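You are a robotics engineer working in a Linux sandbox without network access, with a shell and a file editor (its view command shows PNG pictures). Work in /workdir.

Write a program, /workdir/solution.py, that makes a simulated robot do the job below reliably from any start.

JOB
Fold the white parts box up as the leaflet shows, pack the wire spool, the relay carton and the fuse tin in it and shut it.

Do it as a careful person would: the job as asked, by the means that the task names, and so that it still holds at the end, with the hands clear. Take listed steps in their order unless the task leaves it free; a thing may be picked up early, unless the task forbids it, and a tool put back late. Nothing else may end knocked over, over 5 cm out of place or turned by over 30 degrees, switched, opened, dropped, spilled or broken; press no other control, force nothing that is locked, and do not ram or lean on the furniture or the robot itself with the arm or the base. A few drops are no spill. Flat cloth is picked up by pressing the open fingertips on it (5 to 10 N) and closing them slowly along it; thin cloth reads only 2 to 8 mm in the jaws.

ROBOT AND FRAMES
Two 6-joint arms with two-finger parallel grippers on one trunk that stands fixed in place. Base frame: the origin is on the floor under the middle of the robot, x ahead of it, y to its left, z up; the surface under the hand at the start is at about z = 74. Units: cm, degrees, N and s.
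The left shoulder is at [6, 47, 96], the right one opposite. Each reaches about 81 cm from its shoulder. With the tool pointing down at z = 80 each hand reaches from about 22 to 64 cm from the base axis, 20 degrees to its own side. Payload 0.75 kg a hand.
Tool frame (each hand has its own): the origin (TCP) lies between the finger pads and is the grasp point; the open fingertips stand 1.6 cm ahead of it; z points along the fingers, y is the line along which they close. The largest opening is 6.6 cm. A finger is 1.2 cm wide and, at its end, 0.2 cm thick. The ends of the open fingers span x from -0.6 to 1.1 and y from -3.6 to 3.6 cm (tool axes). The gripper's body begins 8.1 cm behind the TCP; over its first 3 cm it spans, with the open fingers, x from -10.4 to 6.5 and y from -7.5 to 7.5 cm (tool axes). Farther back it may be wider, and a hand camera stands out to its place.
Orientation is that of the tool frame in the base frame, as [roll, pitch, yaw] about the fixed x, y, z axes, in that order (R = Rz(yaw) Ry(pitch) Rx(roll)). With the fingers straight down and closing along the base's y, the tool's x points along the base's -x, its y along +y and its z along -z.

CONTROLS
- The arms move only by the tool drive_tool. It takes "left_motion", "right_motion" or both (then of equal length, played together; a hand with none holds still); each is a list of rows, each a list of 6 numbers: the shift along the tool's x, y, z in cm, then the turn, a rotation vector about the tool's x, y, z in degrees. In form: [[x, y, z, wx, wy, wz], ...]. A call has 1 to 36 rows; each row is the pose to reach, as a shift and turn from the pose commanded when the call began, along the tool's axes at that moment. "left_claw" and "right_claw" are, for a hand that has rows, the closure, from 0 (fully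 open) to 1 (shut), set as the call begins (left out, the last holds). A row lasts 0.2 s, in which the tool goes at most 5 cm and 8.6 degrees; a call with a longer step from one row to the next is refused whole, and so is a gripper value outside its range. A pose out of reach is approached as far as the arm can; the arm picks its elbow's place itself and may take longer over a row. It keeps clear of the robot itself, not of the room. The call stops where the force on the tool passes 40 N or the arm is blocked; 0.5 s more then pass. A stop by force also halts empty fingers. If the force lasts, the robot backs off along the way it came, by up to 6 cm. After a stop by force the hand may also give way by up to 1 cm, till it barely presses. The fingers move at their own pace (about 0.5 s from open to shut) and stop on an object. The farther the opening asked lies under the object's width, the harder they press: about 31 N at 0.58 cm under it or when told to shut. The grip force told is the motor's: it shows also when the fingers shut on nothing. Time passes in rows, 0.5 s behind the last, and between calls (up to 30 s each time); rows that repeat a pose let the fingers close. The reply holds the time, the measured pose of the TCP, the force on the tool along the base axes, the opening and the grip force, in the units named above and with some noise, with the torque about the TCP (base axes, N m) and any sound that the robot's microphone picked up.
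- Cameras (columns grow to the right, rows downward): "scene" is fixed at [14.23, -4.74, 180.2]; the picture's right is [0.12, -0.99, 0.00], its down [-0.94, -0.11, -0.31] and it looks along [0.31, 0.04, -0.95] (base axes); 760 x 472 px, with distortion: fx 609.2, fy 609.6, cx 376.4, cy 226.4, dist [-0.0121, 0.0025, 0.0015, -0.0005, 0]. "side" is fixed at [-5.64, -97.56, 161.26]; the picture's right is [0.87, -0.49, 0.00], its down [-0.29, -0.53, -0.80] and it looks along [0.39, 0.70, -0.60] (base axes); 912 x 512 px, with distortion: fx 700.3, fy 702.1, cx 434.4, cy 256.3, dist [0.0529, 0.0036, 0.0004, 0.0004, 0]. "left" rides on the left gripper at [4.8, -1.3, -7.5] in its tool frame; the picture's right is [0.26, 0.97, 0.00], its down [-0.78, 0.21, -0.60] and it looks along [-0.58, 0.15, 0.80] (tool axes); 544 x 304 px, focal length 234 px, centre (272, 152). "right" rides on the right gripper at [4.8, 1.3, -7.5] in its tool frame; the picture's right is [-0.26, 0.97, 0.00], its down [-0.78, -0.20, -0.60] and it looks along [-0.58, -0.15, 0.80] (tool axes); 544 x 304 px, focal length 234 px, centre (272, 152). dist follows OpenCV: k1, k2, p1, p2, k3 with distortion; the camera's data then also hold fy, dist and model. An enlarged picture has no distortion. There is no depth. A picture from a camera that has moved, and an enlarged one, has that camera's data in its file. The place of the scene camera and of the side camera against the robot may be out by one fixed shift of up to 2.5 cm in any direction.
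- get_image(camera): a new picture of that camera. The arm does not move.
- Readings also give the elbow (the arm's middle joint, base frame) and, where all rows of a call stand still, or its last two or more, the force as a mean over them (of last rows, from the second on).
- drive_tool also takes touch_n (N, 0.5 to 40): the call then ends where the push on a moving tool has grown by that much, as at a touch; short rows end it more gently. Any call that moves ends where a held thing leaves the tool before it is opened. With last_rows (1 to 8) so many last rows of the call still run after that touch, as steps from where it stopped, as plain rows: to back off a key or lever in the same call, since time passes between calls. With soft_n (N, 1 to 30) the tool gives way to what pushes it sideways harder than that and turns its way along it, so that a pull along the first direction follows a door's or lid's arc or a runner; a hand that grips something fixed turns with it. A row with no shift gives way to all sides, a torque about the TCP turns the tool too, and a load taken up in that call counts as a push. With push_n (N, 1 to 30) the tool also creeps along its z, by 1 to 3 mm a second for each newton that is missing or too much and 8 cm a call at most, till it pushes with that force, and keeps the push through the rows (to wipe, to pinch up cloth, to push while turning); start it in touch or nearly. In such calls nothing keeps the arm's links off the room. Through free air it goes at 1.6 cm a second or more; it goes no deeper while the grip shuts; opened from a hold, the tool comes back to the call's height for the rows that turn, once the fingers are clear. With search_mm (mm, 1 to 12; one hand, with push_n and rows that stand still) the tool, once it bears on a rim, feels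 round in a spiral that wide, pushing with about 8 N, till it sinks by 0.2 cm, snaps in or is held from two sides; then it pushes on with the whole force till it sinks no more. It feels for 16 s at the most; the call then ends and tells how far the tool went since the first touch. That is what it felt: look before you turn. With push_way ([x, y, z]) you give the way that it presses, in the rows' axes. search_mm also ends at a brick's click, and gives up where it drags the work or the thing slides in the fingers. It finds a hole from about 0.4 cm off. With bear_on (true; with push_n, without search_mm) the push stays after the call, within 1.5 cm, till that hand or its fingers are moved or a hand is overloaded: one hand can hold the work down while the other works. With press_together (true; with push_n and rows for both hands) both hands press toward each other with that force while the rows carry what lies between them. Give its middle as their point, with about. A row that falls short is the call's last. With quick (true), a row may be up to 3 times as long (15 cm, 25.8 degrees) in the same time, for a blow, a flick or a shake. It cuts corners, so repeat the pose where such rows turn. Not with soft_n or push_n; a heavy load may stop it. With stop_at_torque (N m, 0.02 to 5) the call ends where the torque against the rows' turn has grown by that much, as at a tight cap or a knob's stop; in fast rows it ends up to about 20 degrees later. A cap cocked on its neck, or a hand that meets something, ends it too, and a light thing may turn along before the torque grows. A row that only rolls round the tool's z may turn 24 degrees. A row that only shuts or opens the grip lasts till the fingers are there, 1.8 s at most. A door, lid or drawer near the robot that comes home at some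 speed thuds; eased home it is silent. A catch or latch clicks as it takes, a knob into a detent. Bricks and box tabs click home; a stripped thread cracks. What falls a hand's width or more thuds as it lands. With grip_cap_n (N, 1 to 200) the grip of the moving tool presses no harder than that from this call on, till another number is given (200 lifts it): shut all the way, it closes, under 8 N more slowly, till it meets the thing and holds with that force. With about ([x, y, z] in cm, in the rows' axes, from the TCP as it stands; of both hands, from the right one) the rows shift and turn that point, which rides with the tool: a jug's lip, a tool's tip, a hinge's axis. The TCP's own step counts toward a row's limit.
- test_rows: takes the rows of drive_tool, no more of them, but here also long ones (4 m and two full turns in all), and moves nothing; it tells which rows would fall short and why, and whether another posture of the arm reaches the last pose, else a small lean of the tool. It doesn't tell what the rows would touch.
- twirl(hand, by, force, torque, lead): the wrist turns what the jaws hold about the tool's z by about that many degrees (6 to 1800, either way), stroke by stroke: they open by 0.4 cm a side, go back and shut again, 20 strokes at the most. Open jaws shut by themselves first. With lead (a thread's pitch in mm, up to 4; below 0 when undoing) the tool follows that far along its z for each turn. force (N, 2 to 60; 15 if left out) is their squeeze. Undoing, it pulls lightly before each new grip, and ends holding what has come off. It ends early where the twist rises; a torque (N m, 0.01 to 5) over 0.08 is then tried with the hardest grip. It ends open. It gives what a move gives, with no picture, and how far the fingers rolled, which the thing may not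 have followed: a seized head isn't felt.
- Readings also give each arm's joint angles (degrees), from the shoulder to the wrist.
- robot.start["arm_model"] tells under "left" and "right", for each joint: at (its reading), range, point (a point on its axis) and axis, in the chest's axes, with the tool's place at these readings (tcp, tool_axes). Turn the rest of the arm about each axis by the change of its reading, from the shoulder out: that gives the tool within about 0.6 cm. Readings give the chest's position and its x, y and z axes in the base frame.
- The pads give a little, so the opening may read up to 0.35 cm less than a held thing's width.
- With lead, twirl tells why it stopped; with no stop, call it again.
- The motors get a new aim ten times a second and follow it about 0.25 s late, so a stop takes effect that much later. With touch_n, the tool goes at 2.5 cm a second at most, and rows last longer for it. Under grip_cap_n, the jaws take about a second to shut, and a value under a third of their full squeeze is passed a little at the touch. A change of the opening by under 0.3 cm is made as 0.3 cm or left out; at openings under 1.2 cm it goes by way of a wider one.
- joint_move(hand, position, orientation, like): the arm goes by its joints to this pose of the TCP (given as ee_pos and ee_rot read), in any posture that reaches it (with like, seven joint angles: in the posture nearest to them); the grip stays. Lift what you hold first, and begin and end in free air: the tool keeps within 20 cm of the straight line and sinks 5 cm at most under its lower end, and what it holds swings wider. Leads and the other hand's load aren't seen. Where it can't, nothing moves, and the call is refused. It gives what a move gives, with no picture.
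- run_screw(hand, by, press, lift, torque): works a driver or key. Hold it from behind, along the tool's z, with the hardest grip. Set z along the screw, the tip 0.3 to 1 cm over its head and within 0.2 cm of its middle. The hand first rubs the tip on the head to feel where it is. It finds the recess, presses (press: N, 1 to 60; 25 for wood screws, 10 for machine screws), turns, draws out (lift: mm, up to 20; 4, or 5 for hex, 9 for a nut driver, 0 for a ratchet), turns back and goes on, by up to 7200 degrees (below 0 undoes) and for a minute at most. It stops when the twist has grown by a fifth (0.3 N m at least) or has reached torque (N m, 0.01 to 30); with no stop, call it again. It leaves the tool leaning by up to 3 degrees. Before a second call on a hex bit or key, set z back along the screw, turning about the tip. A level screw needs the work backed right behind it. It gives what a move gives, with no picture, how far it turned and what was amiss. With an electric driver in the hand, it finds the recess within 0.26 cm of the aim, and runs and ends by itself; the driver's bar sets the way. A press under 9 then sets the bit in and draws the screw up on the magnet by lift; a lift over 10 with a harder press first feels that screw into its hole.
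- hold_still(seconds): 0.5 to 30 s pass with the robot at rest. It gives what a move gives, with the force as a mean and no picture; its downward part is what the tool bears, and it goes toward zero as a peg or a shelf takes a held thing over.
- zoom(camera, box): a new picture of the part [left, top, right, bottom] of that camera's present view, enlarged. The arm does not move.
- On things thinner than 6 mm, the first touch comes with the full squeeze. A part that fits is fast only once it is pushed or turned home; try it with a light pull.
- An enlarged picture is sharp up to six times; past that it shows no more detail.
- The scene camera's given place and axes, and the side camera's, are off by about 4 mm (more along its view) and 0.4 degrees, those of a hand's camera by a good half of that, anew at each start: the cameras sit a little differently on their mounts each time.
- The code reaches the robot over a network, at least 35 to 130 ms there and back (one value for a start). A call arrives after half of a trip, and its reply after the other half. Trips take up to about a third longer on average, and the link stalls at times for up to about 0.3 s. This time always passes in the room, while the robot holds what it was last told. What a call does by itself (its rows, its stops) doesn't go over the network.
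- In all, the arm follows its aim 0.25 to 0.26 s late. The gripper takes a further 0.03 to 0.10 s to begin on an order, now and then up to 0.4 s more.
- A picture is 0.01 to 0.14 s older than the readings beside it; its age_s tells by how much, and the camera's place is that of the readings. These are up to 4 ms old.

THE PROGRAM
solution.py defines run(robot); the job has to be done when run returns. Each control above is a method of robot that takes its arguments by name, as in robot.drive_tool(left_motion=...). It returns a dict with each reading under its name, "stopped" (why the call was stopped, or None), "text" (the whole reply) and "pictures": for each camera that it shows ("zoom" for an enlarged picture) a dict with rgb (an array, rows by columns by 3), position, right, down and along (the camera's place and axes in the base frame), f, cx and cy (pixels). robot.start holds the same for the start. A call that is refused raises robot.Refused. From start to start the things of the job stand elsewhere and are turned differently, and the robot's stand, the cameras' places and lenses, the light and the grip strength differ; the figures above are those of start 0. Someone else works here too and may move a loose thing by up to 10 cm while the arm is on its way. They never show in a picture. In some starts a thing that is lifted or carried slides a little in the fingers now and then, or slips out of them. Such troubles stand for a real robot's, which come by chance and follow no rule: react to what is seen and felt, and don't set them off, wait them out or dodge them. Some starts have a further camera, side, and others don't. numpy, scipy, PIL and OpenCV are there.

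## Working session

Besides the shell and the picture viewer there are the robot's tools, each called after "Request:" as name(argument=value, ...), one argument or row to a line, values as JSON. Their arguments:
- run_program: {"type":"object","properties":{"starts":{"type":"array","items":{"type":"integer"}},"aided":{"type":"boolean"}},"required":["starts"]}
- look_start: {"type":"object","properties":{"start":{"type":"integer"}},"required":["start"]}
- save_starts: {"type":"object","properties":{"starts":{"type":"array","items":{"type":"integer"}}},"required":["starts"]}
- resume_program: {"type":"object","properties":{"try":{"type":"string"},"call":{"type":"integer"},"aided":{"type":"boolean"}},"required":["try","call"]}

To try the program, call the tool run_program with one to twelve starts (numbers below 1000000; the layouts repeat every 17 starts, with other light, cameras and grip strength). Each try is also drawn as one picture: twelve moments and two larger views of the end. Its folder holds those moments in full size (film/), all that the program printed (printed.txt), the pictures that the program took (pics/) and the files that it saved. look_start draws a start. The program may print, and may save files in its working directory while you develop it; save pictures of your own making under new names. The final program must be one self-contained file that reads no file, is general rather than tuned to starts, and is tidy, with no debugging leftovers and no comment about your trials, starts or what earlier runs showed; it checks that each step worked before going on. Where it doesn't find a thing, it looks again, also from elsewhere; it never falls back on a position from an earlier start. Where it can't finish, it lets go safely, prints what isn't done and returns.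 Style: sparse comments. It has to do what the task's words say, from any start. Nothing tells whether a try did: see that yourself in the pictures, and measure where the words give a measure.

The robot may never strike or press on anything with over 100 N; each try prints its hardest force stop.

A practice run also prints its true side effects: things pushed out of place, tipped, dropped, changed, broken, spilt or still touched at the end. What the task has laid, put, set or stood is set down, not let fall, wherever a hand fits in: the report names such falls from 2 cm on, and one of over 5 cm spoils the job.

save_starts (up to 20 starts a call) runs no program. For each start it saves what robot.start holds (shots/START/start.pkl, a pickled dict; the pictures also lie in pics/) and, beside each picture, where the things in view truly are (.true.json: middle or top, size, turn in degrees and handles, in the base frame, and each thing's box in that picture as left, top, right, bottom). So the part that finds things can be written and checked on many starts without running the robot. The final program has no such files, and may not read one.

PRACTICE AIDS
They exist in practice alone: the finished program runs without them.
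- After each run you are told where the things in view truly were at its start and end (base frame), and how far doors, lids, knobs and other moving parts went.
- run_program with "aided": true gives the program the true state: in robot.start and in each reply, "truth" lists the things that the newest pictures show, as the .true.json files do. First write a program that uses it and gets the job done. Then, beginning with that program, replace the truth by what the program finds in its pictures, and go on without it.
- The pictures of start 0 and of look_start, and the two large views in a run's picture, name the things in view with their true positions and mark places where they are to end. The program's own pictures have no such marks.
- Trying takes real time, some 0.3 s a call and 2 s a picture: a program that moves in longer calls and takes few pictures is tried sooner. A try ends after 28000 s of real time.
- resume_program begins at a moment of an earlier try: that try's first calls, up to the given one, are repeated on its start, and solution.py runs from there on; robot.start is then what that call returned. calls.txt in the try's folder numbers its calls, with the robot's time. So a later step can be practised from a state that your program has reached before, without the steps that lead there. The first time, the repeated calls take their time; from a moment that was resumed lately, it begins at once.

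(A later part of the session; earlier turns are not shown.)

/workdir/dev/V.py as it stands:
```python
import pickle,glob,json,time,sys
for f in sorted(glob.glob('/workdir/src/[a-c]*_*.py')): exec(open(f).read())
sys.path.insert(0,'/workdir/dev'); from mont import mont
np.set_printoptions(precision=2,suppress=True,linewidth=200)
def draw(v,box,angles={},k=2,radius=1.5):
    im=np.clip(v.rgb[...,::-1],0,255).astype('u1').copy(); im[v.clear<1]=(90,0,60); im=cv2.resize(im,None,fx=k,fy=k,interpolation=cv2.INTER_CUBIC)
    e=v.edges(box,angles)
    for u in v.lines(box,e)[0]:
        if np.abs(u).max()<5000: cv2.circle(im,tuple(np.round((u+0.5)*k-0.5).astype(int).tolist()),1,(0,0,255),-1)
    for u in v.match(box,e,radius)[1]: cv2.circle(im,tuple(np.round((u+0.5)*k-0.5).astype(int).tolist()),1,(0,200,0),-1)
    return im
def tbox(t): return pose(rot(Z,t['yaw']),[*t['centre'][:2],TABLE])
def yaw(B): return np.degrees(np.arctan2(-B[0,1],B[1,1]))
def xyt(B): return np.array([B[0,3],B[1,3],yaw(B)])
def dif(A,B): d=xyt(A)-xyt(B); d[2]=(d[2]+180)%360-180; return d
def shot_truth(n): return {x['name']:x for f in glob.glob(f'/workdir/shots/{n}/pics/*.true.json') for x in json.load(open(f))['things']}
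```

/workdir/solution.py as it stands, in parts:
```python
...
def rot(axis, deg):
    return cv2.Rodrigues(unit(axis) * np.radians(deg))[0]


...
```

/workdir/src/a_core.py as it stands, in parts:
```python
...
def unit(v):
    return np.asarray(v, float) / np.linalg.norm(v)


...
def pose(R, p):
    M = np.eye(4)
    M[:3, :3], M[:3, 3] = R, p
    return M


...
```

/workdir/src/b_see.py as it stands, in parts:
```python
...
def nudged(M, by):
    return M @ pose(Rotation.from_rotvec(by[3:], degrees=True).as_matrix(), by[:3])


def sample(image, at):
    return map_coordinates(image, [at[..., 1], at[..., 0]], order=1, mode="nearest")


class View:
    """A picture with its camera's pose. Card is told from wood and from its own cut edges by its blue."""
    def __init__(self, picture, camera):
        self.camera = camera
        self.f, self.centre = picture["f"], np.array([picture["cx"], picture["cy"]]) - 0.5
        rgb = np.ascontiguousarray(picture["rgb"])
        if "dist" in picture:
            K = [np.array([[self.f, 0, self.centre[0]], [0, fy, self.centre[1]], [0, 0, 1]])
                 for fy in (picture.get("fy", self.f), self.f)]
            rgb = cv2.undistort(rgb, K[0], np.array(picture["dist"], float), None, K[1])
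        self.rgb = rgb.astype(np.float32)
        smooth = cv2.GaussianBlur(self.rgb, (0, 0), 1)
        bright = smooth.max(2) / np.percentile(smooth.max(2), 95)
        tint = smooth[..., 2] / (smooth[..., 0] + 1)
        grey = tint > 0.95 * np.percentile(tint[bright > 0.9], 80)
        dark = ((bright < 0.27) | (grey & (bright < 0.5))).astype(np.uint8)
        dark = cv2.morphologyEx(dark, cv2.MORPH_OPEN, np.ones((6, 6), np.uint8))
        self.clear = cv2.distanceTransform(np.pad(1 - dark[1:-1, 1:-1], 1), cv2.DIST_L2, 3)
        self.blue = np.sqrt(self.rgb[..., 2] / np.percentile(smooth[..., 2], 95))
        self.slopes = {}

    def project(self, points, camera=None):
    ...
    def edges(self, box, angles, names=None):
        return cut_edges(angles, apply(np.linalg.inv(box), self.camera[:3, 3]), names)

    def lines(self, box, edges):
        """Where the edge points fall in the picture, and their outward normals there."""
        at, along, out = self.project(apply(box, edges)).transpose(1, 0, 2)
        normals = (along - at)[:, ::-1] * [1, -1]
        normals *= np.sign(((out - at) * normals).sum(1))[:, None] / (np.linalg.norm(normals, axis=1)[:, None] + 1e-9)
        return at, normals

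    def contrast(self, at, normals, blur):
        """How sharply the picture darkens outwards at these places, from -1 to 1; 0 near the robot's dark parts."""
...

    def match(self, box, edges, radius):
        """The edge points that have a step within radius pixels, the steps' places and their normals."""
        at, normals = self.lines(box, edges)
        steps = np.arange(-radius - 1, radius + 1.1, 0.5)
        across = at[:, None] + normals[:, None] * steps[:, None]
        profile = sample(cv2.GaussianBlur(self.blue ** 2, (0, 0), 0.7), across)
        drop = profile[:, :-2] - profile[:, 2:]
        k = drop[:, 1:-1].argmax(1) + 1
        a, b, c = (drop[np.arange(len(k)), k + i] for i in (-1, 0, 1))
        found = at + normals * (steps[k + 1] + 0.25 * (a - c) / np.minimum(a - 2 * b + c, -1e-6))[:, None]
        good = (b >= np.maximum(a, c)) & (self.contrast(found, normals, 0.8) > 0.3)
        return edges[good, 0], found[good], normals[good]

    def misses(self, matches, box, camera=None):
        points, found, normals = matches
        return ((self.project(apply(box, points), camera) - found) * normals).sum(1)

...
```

View /workdir/v/m.png

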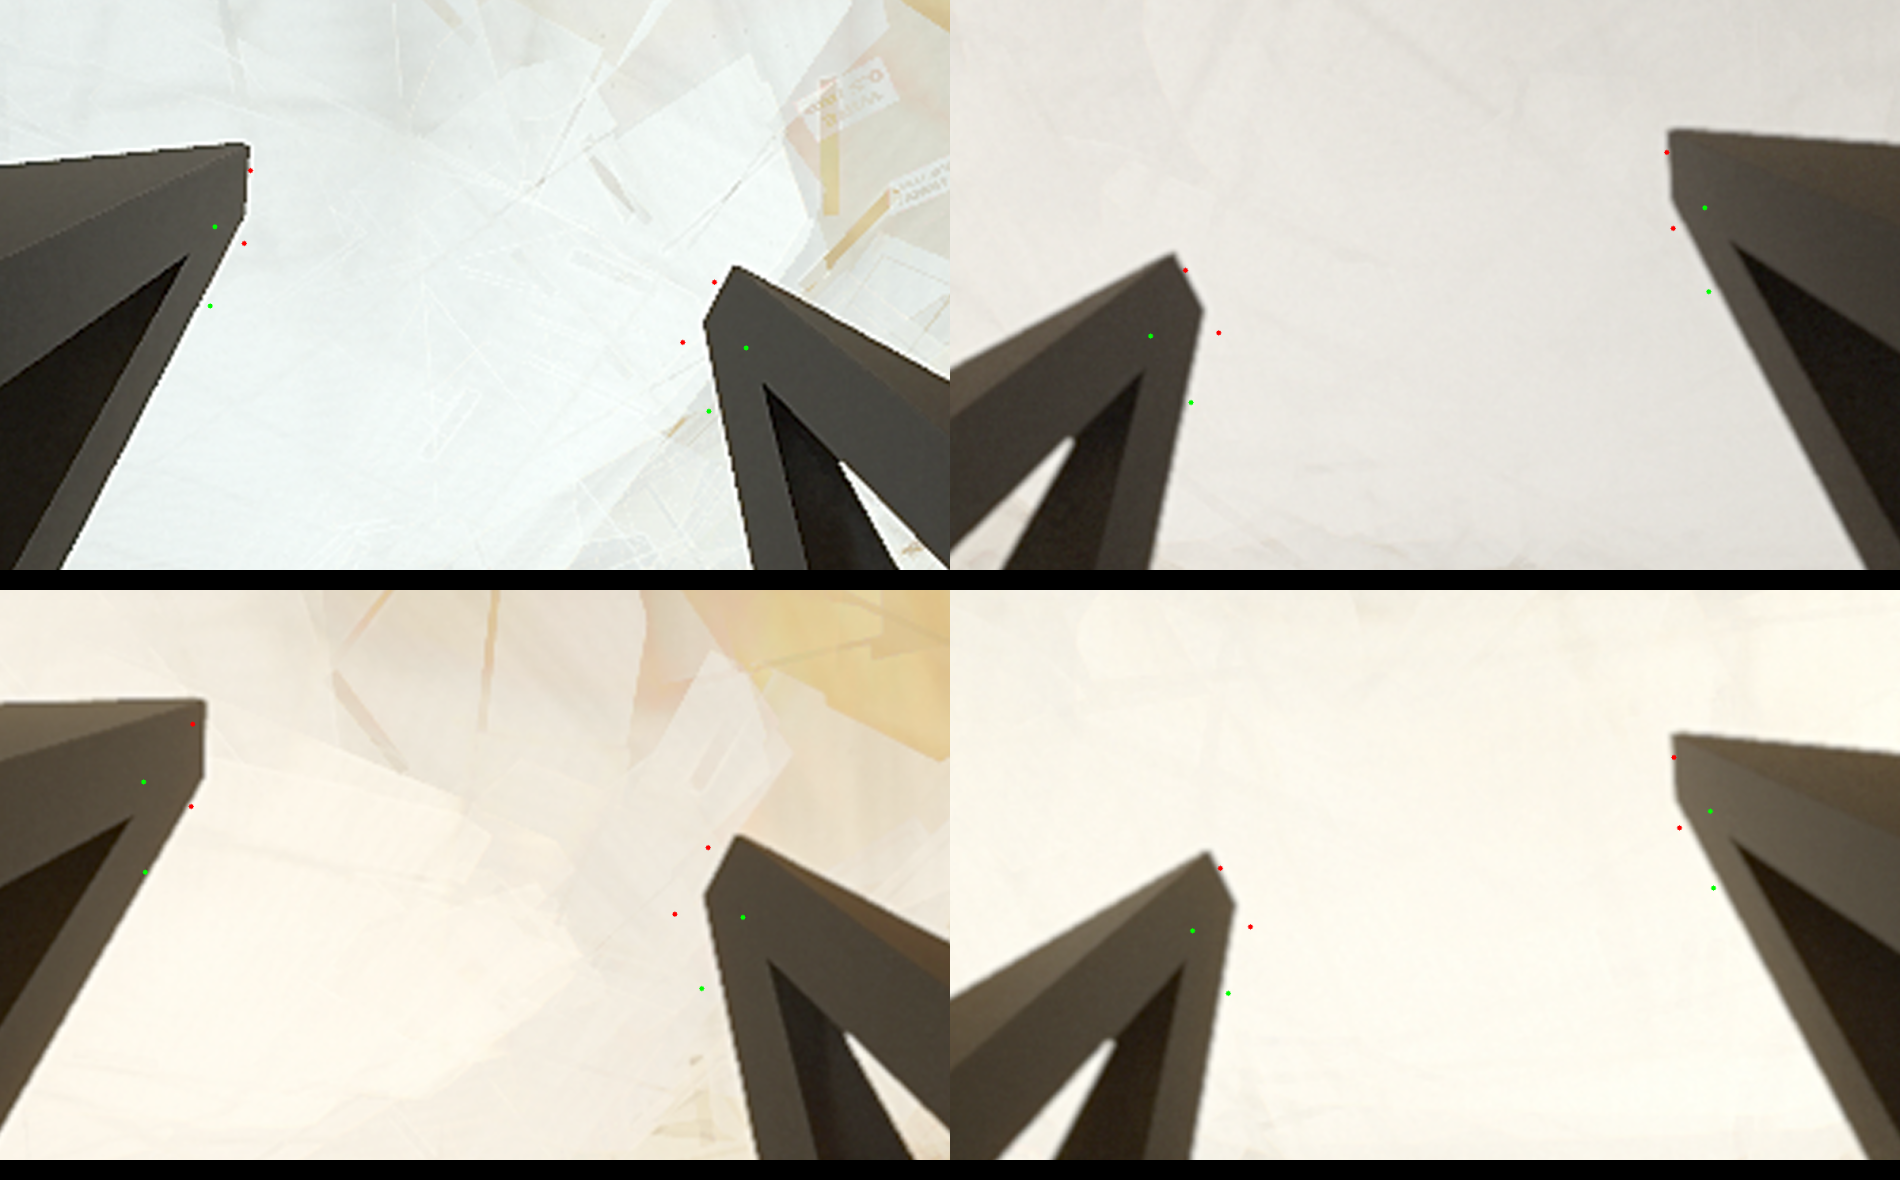

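```bash
cd /workdir; python3 - <<'E'
s=open('src/b_see.py').read()
a=s.index('    def match(self'); b=s.index('    def misses(')
s=s[:a]+'''    def steps(self, frame, edges, radius):
        """The edge points, the steepest step within radius pixels of each, and the normals there."""
        at, normals = self.lines(frame, edges)
        offsets = np.arange(-radius - 1, radius + 1.1, 0.5)
        profile = sample(self.sharp, at[:, None] + normals[:, None] * offsets[:, None])
        drop = profile[:, :-2] - profile[:, 2:]
        k = drop[:, 1:-1].argmax(1) + 1
        a, b, c = (drop[np.arange(len(k)), k + i] for i in (-1, 0, 1))
        found = at + normals * (offsets[k + 1] + 0.25 * (a - c) / np.minimum(a - 2 * b + c, -1e-6))[:, None]
        good = b >= np.maximum(np.maximum(a, c), 0.01)
        return edges[good, 0], found[good], normals[good]

    def match(self, box, edges, radius):
        points, found, normals = self.steps(box, edges, radius)
        good = self.contrast(found, normals, 0.8) > 0.3
        return points[good], found[good], normals[good]

'''+s[b:]
s=s.replace('''        self.slopes = {}
''','''        self.sharp = cv2.GaussianBlur(self.blue ** 2, (0, 0), 0.7)
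        self.slopes = {}
''')
open('src/b_see.py','w').write(s)
E
cd dev; cat > v6.py <<'E'
from V import *
def nominal(side): return pose(rot(Z,-15*side)@np.array([[0,-.8,-.6],[1,0,0],[0,-.6,.8]]),[4.78,-1.25*side,-9.1])
def fedges(F):
    E=[]
    for s in (1,-1):
        P=F*[1,s,1]
        for a,b in zip(P,P[1:]):
            for t in np.linspace(0.15,0.85,6): p=a+(b-a)*t; E.append([p,p+0.1*unit(b-a),p+0.05*(P.mean(0)+[0,0.3*s,-1]-p)])
    return np.array(E)
F=np.array([[1.2,4.4,-2.5],[0.8,3.35,0],[-0.3,3.35,0],[-0.5,3.35,-3]])
MT={('3','left'):[-0.01,-0.13,-0.19,0.09,-0.08,-0.02],('3','right'):[0.07,-0.06,0.05,0.01,0.03,0.03],('7','left'):[0.28,-0.03,0.63,-0.14,-0.07,0.16],('7','right'):[-0.17,-0.02,-0.52,0.12,0.13,0.17]}
V=[]
for n in range(17):
    s=pickle.load(open(f'/workdir/shots/{n}/start.pkl','rb'))
    for h,side in (('left',1),('right',-1)): V.append((View(s['pictures'][h],nominal(side)),nominal(side),MT.get((str(n),h))))
I=np.eye(4); x=np.zeros((len(V),6)); F0=F.copy()
from scipy.sparse import lil_matrix
for radius in (20,12,6,3,2):
    E=fedges(F); M=[]
    for (v,N,_),e in zip(V,x):
        v.camera=nudged(N,e); p,f,nn=v.steps(I,E,radius); idx=[np.abs(E[:,0]-q).sum(1).argmin() for q in p]; M.append((idx,f,nn))
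    def res(z):
        E=fedges(z[:12].reshape(4,3)); r=[(z[:12]-F0.ravel())*np.tile([.3,.3,5],4)]
        for (v,N,he),e,(idx,f,nn) in zip(V,z[12:].reshape(-1,6),M):
            m=v.misses((E[idx,0],f,nn),I,nudged(N,e)); c=radius/5+0.2; r+=[np.sign(m)*c*np.sqrt(np.log1p((m/c)**2)), e/[.25,.25,.45,.2,.2,.2]*0.7]
            if he: r.append((e-he)/0.1*0.7)
        return np.concatenate(r)
    z=least_squares(res,np.r_[F.ravel(),x.ravel()],max_nfev=6).x; F=z[:12].reshape(4,3); x=z[12:].reshape(-1,6)
    print(radius,F.ravel())
print(x.mean(0),x.std(0))
for (v,N,he),e,(idx,f,nn) in zip(V,x,M):
    m=v.misses((fedges(F)[idx,0],f,nn),I,nudged(N,e)); print(e,len(m),np.median(np.abs(m)).round(2),(np.abs(m)>1).sum(),he or '')
E
python3 v6.py
```

```text
20 [ 1.25  4.59 -2.24  0.71  3.5   0.32 -0.36  3.49  0.21 -1.22  3.7  -2.84]
12 [ 1.4   4.41 -2.51  0.92  3.3  -0.09 -0.09  3.29 -0.13 -1.07  3.55 -2.99]
6 [ 1.4   4.4  -2.49  0.92  3.31 -0.09 -0.08  3.28 -0.14 -1.08  3.56 -3.  ]
3 [ 1.4   4.4  -2.5   0.92  3.31 -0.08 -0.07  3.28 -0.14 -1.08  3.56 -3.  ]
2 [ 1.4   4.41 -2.5   0.92  3.31 -0.08 -0.07  3.28 -0.14 -1.08  3.56 -3.  ]
[-0.   -0.01 -0.01  0.01  0.   -0.01] [0.17 0.13 0.34 0.03 0.04 0.11]
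[ 0.02 -0.04  0.34 -0.01 -0.01 -0.02] 36 0.09 0 
[-0.04 -0.22 -0.16  0.01 -0.01  0.11] 36 0.1 0 
[-0.06 -0.17 -0.05  0.07  0.02 -0.33] 36 0.1 0 
[ 0.05  0.05  0.46 -0.    0.    0.09] 36 0.09 0 
[ 0.21  0.23  0.12 -0.02  0.04 -0.06] 36 0.15 0 
[ 0.43 -0.21 -0.13  0.02  0.04  0.13] 36 0.1 0 
[-0.09 -0.18 -0.14  0.08 -0.08 -0.04] 36 0.11 0 [-0.01, -0.13, -0.19, 0.09, -0.08, -0.02]
[ 0.1  -0.07  0.07  0.    0.04 -0.05] 36 0.15 0 [0.07, -0.06, 0.05, 0.01, 0.03, 0.03]
[-0.1  -0.03  0.33 -0.01 -0.01 -0.06] 36 0.12 0 
[-0.07  0.11 -0.07 -0.02 -0.   -0.03] 36 0.07 0 
[ 0.09 -0.03 -0.1   0.    0.03  0.07] 36 0.11 0 
[-0.04  0.04 -0.08  0.   -0.01 -0.08] 36 0.05 1 
[-0.05  0.22 -0.2  -0.    0.03 -0.15] 36 0.09 0 
[ 0.13 -0.23  0.1   0.02  0.   -0.02] 36 0.1 0 
[ 0.15 -0.04  0.67 -0.1  -0.06  0.08] 36 0.09 0 [0.28, -0.03, 0.63, -0.14, -0.07, 0.16]
[-0.19 -0.05 -0.59  0.11  0.09  0.16] 36 0.12 0 [-0.17, -0.02, -0.52, 0.12, 0.13, 0.17]
[-0.06  0.    0.21 -0.01  0.02  0.  ] 36 0.1 0 
[ 0.12 -0.02  0.13  0.01 -0.03  0.05] 36 0.09 0 
[-0.29 -0.02 -0.12 -0.03 -0.08  0.07] 36 0.12 0 
[-0.04 -0.03 -0.08 -0.01 -0.01 -0.02] 36 0.09 0 
[-0.02  0.04  0.07 -0.03  0.    0.04] 36 0.07 0 
[-0.11 -0.07 -0.34 -0.01 -0.03  0.02] 36 0.09 0 
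[ 0.14  0.01  0.49  0.    0.03 -0.03] 36 0.11 0 
[ 0.07 -0.07 -0.34  0.01  0.01  0.01] 36 0.08 0 
[-0.38  0.13 -0.3  -0.01 -0.03 -0.06] 36 0.06 0 
[-0.09  0.1   0.18  0.03 -0.03  0.16] 36 0.07 0 
[-0.06 -0.02  0.44  0.02 -0.01 -0.06] 36 0.09 0 
[-0.15  0.07 -1.19 -0.01 -0.01  0.  ] 18 0.17 3 
[-0.38  0.02  0.06  0.03  0.   -0.32] 36 0.08 0 
[ 0.2  -0.2   0.07  0.01  0.04 -0.01] 36 0.06 0 
[ 0.01  0.26 -0.18 -0.    0.06 -0.14] 36 0.11 0 
[ 0.07 -0.18 -0.16  0.03 -0.02  0.04] 36 0.1 0 
[ 0.25  0.14 -0.09 -0.01  0.05 -0.05] 36 0.1 0 
[0.11 0.1  0.38 0.02 0.01 0.  ] 36 0.09 0 
```

```bash
cd /workdir && ls && wc -l src/* && cat src/a_core.py
```

```text
dev
pics
runs
shots
solution.py
src
start0
v
  297 src/a_core.py
  211 src/b_see.py
  364 src/c_fold.py
    1 src/y_state.py
   59 src/z_dev.py
  932 total
"""Folds a roll-end mailer box with two arms, packs three things in it and shuts it."""
import re

import cv2
import numpy as np
from scipy.ndimage import map_coordinates
from scipy.optimize import least_squares
from scipy.spatial import ConvexHull
from scipy.spatial.transform import Rotation

TABLE = 74.0
JAWS = 6.6
X, Y, Z = np.eye(3)


class Failed(Exception):
    pass


# ---------------------------------------------------------------- poses

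def unit(v):
    return np.asarray(v, float) / np.linalg.norm(v)


def sin(deg):
    return np.sin(np.radians(deg))


def cos(deg):
    return np.cos(np.radians(deg))


def ray(deg):
    return np.array([cos(deg), sin(deg)])


def rot(axis, deg):
    return cv2.Rodrigues(unit(axis) * np.radians(deg))[0]


def rotvec(R):
    return Rotation.from_matrix(R).as_rotvec(degrees=True)


def pose(R, p):
    M = np.eye(4)
    M[:3, :3], M[:3, 3] = R, p
    return M


def shift(x, y, z):
    return pose(np.eye(3), [x, y, z])


def about(p, axis, deg):
    R = rot(axis, deg)
    return pose(R, p - R @ p)


def apply(M, points):
    return np.asarray(points, float) @ M[:3, :3].T + M[:3, 3]


def blend(A, B, t):
    turn = Rotation.from_rotvec(rotvec(A[:3, :3].T @ B[:3, :3]) * t, degrees=True).as_matrix()
    return pose(A[:3, :3] @ turn, A[:3, 3] * (1 - t) + B[:3, 3] * t)


def hand(point, fingers, jaws):
    """Fingertip pose; the hand's camera lies on the side jaws x fingers."""
    z = unit(fingers)
    y = unit(jaws - z * (z @ jaws))
    return pose(np.column_stack([np.cross(y, z), y, z]), point)


def ramp(a, b, step):
    return np.linspace(a, b, int(np.ceil(abs(b - a) / step)) + 1)


# ---------------------------------------------------------------- arms

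TIP = shift(0, 0, 1.6)
UNTIP = shift(0, 0, -1.6)
UPPER, ELBOW_SET, FORE, WRIST = 30.0, 5.95, 30.0, 19.97 + 1.6
LOW = np.array([-172, -100, 17, -172, -102, -172])
HIGH = np.array([172, 68, 170, 172, 122, 172])
STIFF = np.array([1.5, 4.8, 4.2, 0.4, 0.9, 0.25])  # N m per degree
PLAY = np.array([0.22, 0.58, 0.48, 0.17, 0.15, 0.24])  # degrees


class Arm:
    """Poses are true fingertip poses; offsets, sag, friction and load are fed forward."""

    def __init__(self, name, reading):
        self.name = name
        self.side = 1 if name == "left" else -1
        self.sign = np.array([-1, 1, 1, -1, 1, -1]) if name == "left" else np.ones(6)
        self.shoulder = np.array([6, 47.0 * self.side, 96])
        self.offset = np.zeros(6)
        self.bias = np.zeros(6)
        self.take(reading)
        self.resume()

    def take(self, reading):
        angles = np.array(reading[self.name + "_joint angles"])[[0, 1, 3, 4, 5, 6]]
        R = Rotation.from_euler("xyz", reading[self.name + "_ee_rot"], degrees=True).as_matrix()
        self.read = pose(R, reading[self.name + "_ee_pos"])
        fine = self.ik(self.read @ TIP, angles)
        self.joints = fine if fine is not None and np.abs(fine - angles).max() < 0.3 else angles
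        self.force = np.array(reading[self.name + "_ft_force"])
        self.opening = reading[self.name + "_opening"]
        self.squeeze = reading[self.name + "_gripper_force"]

    def stay(self):
        """After a stop the robot holds the arm where it is."""
        self.command = self.fk(self.joints - self.sag(self.joints)[0]) @ UNTIP

    def resume(self):
        self.stay()
        self.goal = self.tip()
        self.aim = self.joints + self.offset
        self.load = np.zeros(6)
        self.way = np.zeros(6)

    def chain(self, q):
        a = q * self.sign
        R1 = rot(Z, a[0])
        R2 = R1 @ rot(Y, a[1])
        R3 = R2 @ rot(Y, a[2])
        R4 = R3 @ rot(Z, a[3])
        R5 = R4 @ rot(Y, a[4])
        elbow = self.shoulder + R2 @ [ELBOW_SET, 0, UPPER]
        wrist = elbow + R3[:, 2] * FORE
        points = np.array([self.shoulder, self.shoulder, elbow, wrist, wrist, wrist])
        axes = np.array([Z, R2[:, 1], R3[:, 1], R4[:, 2], R5[:, 1], R5[:, 2]]) * self.sign[:, None]
        return pose(R5 @ rot(Z, a[5]), wrist + R5[:, 2] * WRIST), points, axes

    def fk(self, q):
        return self.chain(q)[0]

    def ik(self, M, near=None):
        """The joints for M nearest to the given ones; with none given, the wrist bends the usual way."""
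        w = M[:3, 3] - M[:3, 2] * WRIST - self.shoulder
        upper = np.hypot(UPPER, ELBOW_SET)
        c = (w @ w - upper ** 2 - FORE ** 2) / (2 * upper * FORE)
        if abs(c) > 1:
            return None
        bend, kink = np.arccos(c), np.arctan2(ELBOW_SET, UPPER)
        lift = np.arctan2(np.hypot(w[0], w[1]), w[2]) - np.arctan2(FORE * np.sin(bend), upper + FORE * c)
        a = np.degrees([np.arctan2(w[1], w[0]), lift - kink, bend + kink])
        W = (rot(Z, a[0]) @ rot(Y, a[1] + a[2])).T @ M[:3, :3]
        options = []
        for s in (1, -1):
            b = np.degrees([np.arctan2(s * W[1, 2], s * W[0, 2]), s * np.arccos(np.clip(W[2, 2], -1, 1)),
                            np.arctan2(s * W[2, 1], -s * W[2, 0])])
            q = np.r_[a, b] * self.sign
            if near is None:
                return q
            q[[3, 5]] += 360 * np.round((near - q)[[3, 5]] / 360)
            options.append(q)
        return min(options, key=lambda q: np.abs(q - near).sum())

    def posture(self, M):
        q = self.ik(M)
        return q if self.allows(q, 2) else None

    def allows(self, q, margin=0):
        return q is not None and (q - self.offset > LOW + margin).all() and (q - self.offset < HIGH - margin).all()

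    def room(self, way):
        """The least distance in degrees from a joint's limit or a straight wrist along the way."""
        q, least = self.posture(way[0]), np.inf
        for M in way:
            q = None if q is None else self.ik(M, q)
            if q is None:
                return -np.inf
            least = min(least, (q - self.offset - LOW).min(), (HIGH - q + self.offset).min(), q[4] - 12)
        return least

    def tip(self):
        return self.fk(self.joints + self.offset)

    def sag(self, q):
        M, p, axes = self.chain(q)
        masses = [((p[1] + p[2]) / 2, 0.9, 1), ((p[2] + p[3]) / 2, 0.8, 2),
                  (p[3] + M[:3, 2] * 4, 0.25, 4), (apply(M, [-2.5, 0, -13.6]), 0.6, 5)]
        g = np.array([sum(np.cross(c - p[j], -0.0981 * m * Z) @ axes[j] for c, m, k in masses if k >= j)
                      for j in range(6)])
        return g * [0, 0.13, 0.16, 0.7, 0.4, 0] + [0, 0.35, 0, 0, 0, 0], PLAY + [0, 0.08 * (g[1] - 6), 0, 0, 0, 0]

    def order(self, M, load):
        """The pose to command next so that the fingertips come to M and exert the wrench load."""
        q = self.ik(M, self.aim)
        if not self.allows(q):
            raise Failed(f"the {self.name} hand cannot reach {M[:3, 3].round(1)}")
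        _, p, axes = self.chain(q)
        torque = ((np.cross(M[:3, 3] - p, load[:3]) + load[3:]) * axes).sum(1) / 100
        aim = q + torque / STIFF
        self.way = np.clip(self.way + (aim - self.aim) / 0.12, -1, 1)
        self.aim, self.goal, self.load = aim, M, load
        sag, play = self.sag(q)
        return self.fk(aim - self.offset - sag - self.bias + play * self.way) @ UNTIP


def pressing(M, force, finger=0.0):
    """A waypoint that presses down on the table, with the fingertip at finger along the jaws."""
    push = -force * Z
    return M, np.r_[push, np.cross(M[:3, 1] * finger, push)]


class Rig:
    def __init__(self, robot):
        self.robot = robot
        self.arms = [Arm(name, robot.start) for name in ("left", "right")]
        self.text = ""
        self.carrying = False

    def call(self, control, **arguments):
        reply = getattr(self.robot, control)(**arguments)
        if "left_ee_pos" in reply:
            for arm in self.arms:
                arm.take(reply)
        self.text = reply["text"]
        return reply

    def place(self, arm, M):
        """Goes to M by the joints, which also fixes the commanded pose."""
        arm.aim = arm.posture(M)
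        arm.way = np.sign(arm.aim - arm.joints - arm.offset)
        command = arm.order(M, np.zeros(6))
        like = np.insert(arm.aim, 2, 0)
        angles = Rotation.from_matrix(command[:3, :3]).as_euler("xyz", degrees=True)
        self.call("joint_move", hand=arm.name, position=command[:3, 3].tolist(), orientation=angles.tolist(),
                  like=like.tolist())
        arm.command = command

    def rows(self, arm, way, step, turn):
        commands = []
        for point in way:
            M, load = point if isinstance(point, tuple) else (point, np.zeros(6))
            A, before = arm.goal, arm.load
            n = int(max(np.linalg.norm(M[:3, 3] - A[:3, 3]) / step,
                        np.linalg.norm(rotvec(A[:3, :3].T @ M[:3, :3])) / turn) + 0.999) or 1
            for t in np.arange(1, n + 1) / n:
                C = arm.order(blend(A, M, t), before + (load - before) * t)
                last = commands[-1] if commands else arm.command
                k = int(max(np.linalg.norm(C[:3, 3] - last[:3, 3]) / 4.9,
                            np.linalg.norm(rotvec(last[:3, :3].T @ C[:3, :3])) / 8.5)) + 1
                commands += [blend(last, C, (i + 1) / k) for i in range(k)]
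        return commands

    def move(self, ways, opening=None, cap=None, step=3.0, turn=6.0, **more):
        """Leads the arms through their waypoints together; returns why they were stopped, or None."""
        plans = {arm: self.rows(arm, way, step, turn) for arm, way in ways.items()}
        count, first = max(len(plan) for plan in plans.values()), 0
        while first < count:
            arguments = dict(more) if cap is None else dict(more, grip_cap_n=cap)
            for arm, plan in plans.items():
                part = (plan + plan[-1:] * count)[first:min(first + 36, count)]
                steps = [np.linalg.inv(arm.command) @ C for C in part]
                arguments[arm.name + "_motion"] = [[*S[:3, 3].tolist(), *rotvec(S[:3, :3]).tolist()] for S in steps]
                arm.command = part[-1]
                if opening is not None and arm in ways:
                    arguments[arm.name + "_claw"] = float(np.clip(1 - opening / JAWS, 0, 1))
            reply = self.call("drive_tool", **arguments)
            stopped = reply["stopped"] or ("out of reach" if "out of reach" in reply["text"] else None)
            row = re.search(r"row (\d+)", stopped or "")
            if row and "left the tool" in stopped and not self.carrying:
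                first += min(int(row[1]), len(part))
                for arm in self.arms:
                    plans.setdefault(arm, [arm.command])
                    arm.stay()
                count = max(count, first + 1)
            elif stopped:
                for arm in self.arms:
                    arm.resume()
                return stopped
            else:
                first += 36
        return None

    def travel(self, arm, M, opening=None):
        """Goes straight to M through free air, turning the hand the way its joints allow."""
        first, last = arm.ik(arm.goal, arm.aim), arm.posture(M)
        if last is None:
            raise Failed(f"the {arm.name} hand cannot reach {M[:3, 3].round(1)}")
        way = []
        for t in ramp(0, 1, 10 / max(np.abs(last - first).max(), 1))[1:]:
            W = arm.fk(first + (last - first) * t)
            straight = pose(W[:3, :3], arm.goal[:3, 3] * (1 - t) + M[:3, 3] * t)
            way.append(straight if arm.allows(arm.ik(straight, first + (last - first) * t), 1) else W)
        stopped = self.move({arm: way}, opening, step=4.0, turn=7.0)
        if not stopped:
            error = arm.joints + arm.offset - arm.aim
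            arm.bias += 0.4 * np.clip(error, -0.6, 0.6)
        return stopped
```

```bash
cd /workdir && cat src/b_see.py
```

```text
# ---------------------------------------------------------------- the box
# Box frame: origin on the table under the middle of the base, y towards the lid, x towards the robot.
# It is left-handed when the lid lies to the left, so that one choreography serves both cases.

CARD = 0.3
BLANK = {  # panel: parent, a point of its hinge, its outline for x > 0 (None: no cut between two corners)
    "base": (None, None, [(8.65, -7.65), None, (8.65, 7.66)]),
    "side": ("base", (8.65, 0), [(8.65, -7.4), None, (14, -7.4), (14, 7.4), None, (8.65, 7.4)]),
    "front ear": ("side", (0, -7.32), [(9, -7.4), (9, -13.35), (12.8, -13.35), (13.8, -11.3), (13.8, -7.4)]),
    "back ear": ("side", (0, 7.32), [(13.8, 7.4), (13.8, 11.3), (12.8, 13.35), (9, 13.35), (9, 7.4)]),
    "front wall": ("base", (0, -7.65), [(8.82, -12.96), (8.82, -7.65)]),
    "wall top": ("front wall", (0, -12.96), [(8.4, -13.64), None, (8.4, -12.96)]),
    "inner wall": ("wall top", (0, -13.64), [(0, -18.85), (2.9, -18.85), (3.05, -19.15), (6.25, -19.15), (6.4, -18.85),
                                             (8.1, -18.85), (8.4, -13.64)]),
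    "back wall": ("base", (0, 7.66), [(8.68, 7.66), (8.68, 12.96)]),
    "lid": ("back wall", (0, 12.96), [(8.3, 12.96), None, (8.3, 27.26)]),
    "wing": ("lid", (8.21, 0), [(8.3, 13.1), None, (8.9, 13.9), (10, 14.5), (11.6, 16.5), (12.7, 18.7), (12.7, 25),
                                (8.3, 26.7)]),
    "flap": ("lid", (0, 27.26), [(7.75, 27.26), (6.6, 31.85), (0, 31.85)]),
}
PAIRED = ("side", "front ear", "back ear", "wing")


class Panel:
    """One stiff piece of the blank; paired ones are named (kind, +1 or -1) for the near and the far one."""

    def __init__(self, kind, x):
        parent, hinge, outline = BLANK[kind]
        self.name = (kind, x) if x else kind
        self.parent = (parent, x) if parent in PAIRED else parent
        self.hinge = None if hinge is None else np.array([hinge[0] * (x or 1), hinge[1], CARD / 2])
        corners, points, normals = [], [], []
        for s in [x] if x else (1, -1):
            corners += [(s * c[0], c[1]) for c in outline if c]
            for a, b in zip(outline, outline[1:]):
                if a and b:
                    along = np.subtract(b, a)
                    for t in np.arange(0.35, np.linalg.norm(along) - 0.3, 0.5):
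                        points.append(np.r_[(a + unit(along) * t) * [s, 1], CARD / 2])
                        normals.append(unit([s * along[1], -along[0], 0]))
        self.points, self.normals = np.reshape(points, (-1, 3)), np.reshape(normals, (-1, 3))
        self.bounds = ConvexHull(corners).equations


PANELS = [Panel(kind, x) for kind in BLANK for x in ((1, -1) if kind in PAIRED else (0,))]


def placed(angles):
    """Where each panel is carried from its flat place."""
    moves = {"base": np.eye(4)}
    for panel in PANELS[1:]:
        axis = np.cross(panel.hinge * [1, 1, 0], Z)
        moves[panel.name] = moves[panel.parent] @ about(panel.hinge, axis, angles.get(panel.name, 0))
    return moves


def cut_edges(angles, eye, names=None):
    """Points on the cut edges seen from eye, with a step along the edge and a step outwards from each."""
    moves, parts = placed(angles), []
    for panel in PANELS:
        if names is None or panel.name in names:
            M = moves[panel.name]
            face = M[:3, 2] * np.sign((eye - apply(M, Z * CARD / 2)) @ M[:3, 2]) * CARD / 2
            points, out = apply(M, panel.points) + face, panel.normals @ M[:3, :3].T
            parts.append(np.stack([points, points + 0.1 * np.cross(M[:3, 2], out), points + 0.1 * out], 1))
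    edges = np.concatenate(parts)
    seen = np.ones(len(edges), bool)
    for panel in PANELS:
        back = np.linalg.inv(moves[panel.name]) 
        p, e = apply(back, edges[:, 0]) - Z * CARD / 2, apply(back, eye) - Z * CARD / 2
        crossing = p[:, :2] + (e[:2] - p[:, :2]) * (p[:, 2] / (p[:, 2] - e[2] + 1e-9))[:, None]
        inside = (crossing @ panel.bounds[:, :2].T + panel.bounds[:, 2] < 0.15).all(1)
        seen &= ~(inside & (p[:, 2] * e[2] < 0))
    return edges[seen]


def moved(box, x, y, turn):
    return pose(rot(Z, turn) @ box[:3, :3], box[:3, 3] + [x, y, 0])


# ---------------------------------------------------------------- pictures

def camera_of(picture):
    return pose(np.column_stack([picture["right"], picture["down"], picture["along"]]), picture["position"])


def nudged(M, by):
    return M @ pose(Rotation.from_rotvec(by[3:], degrees=True).as_matrix(), by[:3])


def sample(image, at):
    return map_coordinates(image, [at[..., 1], at[..., 0]], order=1, mode="nearest")


class View:
    """A picture with its camera's pose. Card is told from wood and from its own cut edges by its blue."""

    def __init__(self, picture, camera):
        self.camera = camera
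        self.f, self.centre = picture["f"], np.array([picture["cx"], picture["cy"]]) - 0.5
        rgb = np.ascontiguousarray(picture["rgb"])
        if "dist" in picture:
            K = [np.array([[self.f, 0, self.centre[0]], [0, fy, self.centre[1]], [0, 0, 1]])
                 for fy in (picture.get("fy", self.f), self.f)]
            rgb = cv2.undistort(rgb, K[0], np.array(picture["dist"], float), None, K[1])
        self.rgb = rgb.astype(np.float32)
        smooth = cv2.GaussianBlur(self.rgb, (0, 0), 1)
        bright = smooth.max(2) / np.percentile(smooth.max(2), 95)
        tint = smooth[..., 2] / (smooth[..., 0] + 1)
        grey = tint > 0.95 * np.percentile(tint[bright > 0.9], 80)
        dark = ((bright < 0.27) | (grey & (bright < 0.5))).astype(np.uint8)
        dark = cv2.morphologyEx(dark, cv2.MORPH_OPEN, np.ones((6, 6), np.uint8))
        self.clear = cv2.distanceTransform(np.pad(1 - dark[1:-1, 1:-1], 1), cv2.DIST_L2, 3)
        self.blue = np.sqrt(self.rgb[..., 2] / np.percentile(smooth[..., 2], 95))
        self.sharp = cv2.GaussianBlur(self.blue ** 2, (0, 0), 0.7)
        self.slopes = {}

    def project(self, points, camera=None):
        camera = self.camera if camera is None else camera
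        d = (points - camera[:3, 3]) @ camera[:3, :3]
        return self.centre + self.f * d[..., :2] / np.maximum(d[..., 2:], 0.1)

    def ground(self, pixels, height):
        rays = np.c_[(np.reshape(pixels, (-1, 2)) - self.centre) / self.f, np.ones(np.size(pixels) // 2)] @ self.camera[:3, :3].T
        return self.camera[:3, 3] + rays * ((TABLE + height - self.camera[2, 3]) / rays[:, 2:])

    def scale(self, point):
        """Pixels to the centimetre."""
        return self.f / np.linalg.norm(point - self.camera[:3, 3])

    def edges(self, box, angles, names=None):
        return cut_edges(angles, apply(np.linalg.inv(box), self.camera[:3, 3]), names)

    def lines(self, box, edges):
        """Where the edge points fall in the picture, and their outward normals there."""
        at, along, out = self.project(apply(box, edges)).transpose(1, 0, 2)
        normals = (along - at)[:, ::-1] * [1, -1]
        normals *= np.sign(((out - at) * normals).sum(1))[:, None] / (np.linalg.norm(normals, axis=1)[:, None] + 1e-9)
        return at, normals

    def contrast(self, at, normals, blur):
        """How sharply the picture darkens outwards at these places, from -1 to 1; 0 near the robot's dark parts."""
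        if blur not in self.slopes:
            smooth = cv2.GaussianBlur(self.blue, (0, 0), blur)
            slope = np.stack(np.gradient(smooth)[::-1], -1) * -2.5 * np.hypot(blur, 0.8) / 0.15
            slope /= np.sqrt(1 + (slope ** 2).sum(-1, keepdims=True))
            self.slopes[blur] = slope * (self.clear > 1.5 * blur + 1)[..., None]
        slope = self.slopes[blur]
        u, v = (np.clip(at[..., k] + 0.5, 0, slope.shape[1 - k] - 1).astype(int) for k in (0, 1))
        s = slope[v, u]
        return s[..., 0] * normals[:, 0] + s[..., 1] * normals[:, 1] - 0.7 * np.abs(s[..., 0] * normals[:, 1] - s[..., 1] * normals[:, 0])

    def search(self, box, angles, reach, turn, step):
        """The best-fitting pose of the box within reach and turn of the given one."""
        edges = self.edges(box, angles)
        edges = edges[::max(int(step / 0.3), 1)]
        shifts = np.array([[x, y, 0] for x in ramp(-reach, reach, step) for y in ramp(-reach, reach, step)])
        blur = max(round(0.7 * step * self.scale(box[:3, 3]), 1), 0.8)
        best = []
        for angle in ramp(-turn, turn, step * 3.5):
            turned = moved(box, 0, 0, angle)
            at = self.project(apply(turned, edges[:, 0]) + shifts[:, None])
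            scores = self.contrast(at, self.lines(turned, edges)[1], blur).sum(1)
            best.append((scores.max(), *shifts[scores.argmax(), :2], angle))
        return moved(box, *max(best)[1:])

    def steps(self, frame, edges, radius):
        """The edge points, the steepest step within radius pixels of each, and the normals there."""
        at, normals = self.lines(frame, edges)
        offsets = np.arange(-radius - 1, radius + 1.1, 0.5)
        profile = sample(self.sharp, at[:, None] + normals[:, None] * offsets[:, None])
        drop = profile[:, :-2] - profile[:, 2:]
        k = drop[:, 1:-1].argmax(1) + 1
        a, b, c = (drop[np.arange(len(k)), k + i] for i in (-1, 0, 1))
        found = at + normals * (offsets[k + 1] + 0.25 * (a - c) / np.minimum(a - 2 * b + c, -1e-6))[:, None]
        good = b >= np.maximum(np.maximum(a, c), 0.01)
        return edges[good, 0], found[good], normals[good]

    def match(self, box, edges, radius):
        points, found, normals = self.steps(box, edges, radius)
        good = self.contrast(found, normals, 0.8) > 0.3
        return points[good], found[good], normals[good]

    def misses(self, matches, box, camera=None):
        points, found, normals = matches
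        return ((self.project(apply(box, points), camera) - found) * normals).sum(1)

    def support(self, box, edges):
        """The share of the unhidden edge points that show, and their number."""
        count = (sample(self.clear, self.lines(box, edges)[0]) > 2.2).sum()
        return len(self.match(box, edges, 1.5)[0]) / max(count, 1), count

    def refine(self, box, angles, radii=(3, 2)):
        edges = self.edges(box, angles)
        for radius in radii:
            matches = self.match(box, edges, radius)
            fit = least_squares(lambda v: np.r_[self.misses(matches, moved(box, *v)), v], np.zeros(3), loss="cauchy", f_scale=0.7)
            box = moved(box, *fit.x)
        return box

    def align(self, box, radii=(24, 16, 10, 5, 3, 2)):
        """Moves the camera until the flat blank fits; returns the matches."""
        edges = self.edges(box, {})
        for radius in radii:
            matches = self.match(box, edges, radius)
            fit = least_squares(lambda v: np.r_[self.misses(matches, box, nudged(self.camera, v)), v * 0.3], np.zeros(6),
                                loss="cauchy", f_scale=radius / 6 + 0.3)
            self.camera = nudged(self.camera, fit.x)
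        return self.match(box, edges, 2)
```

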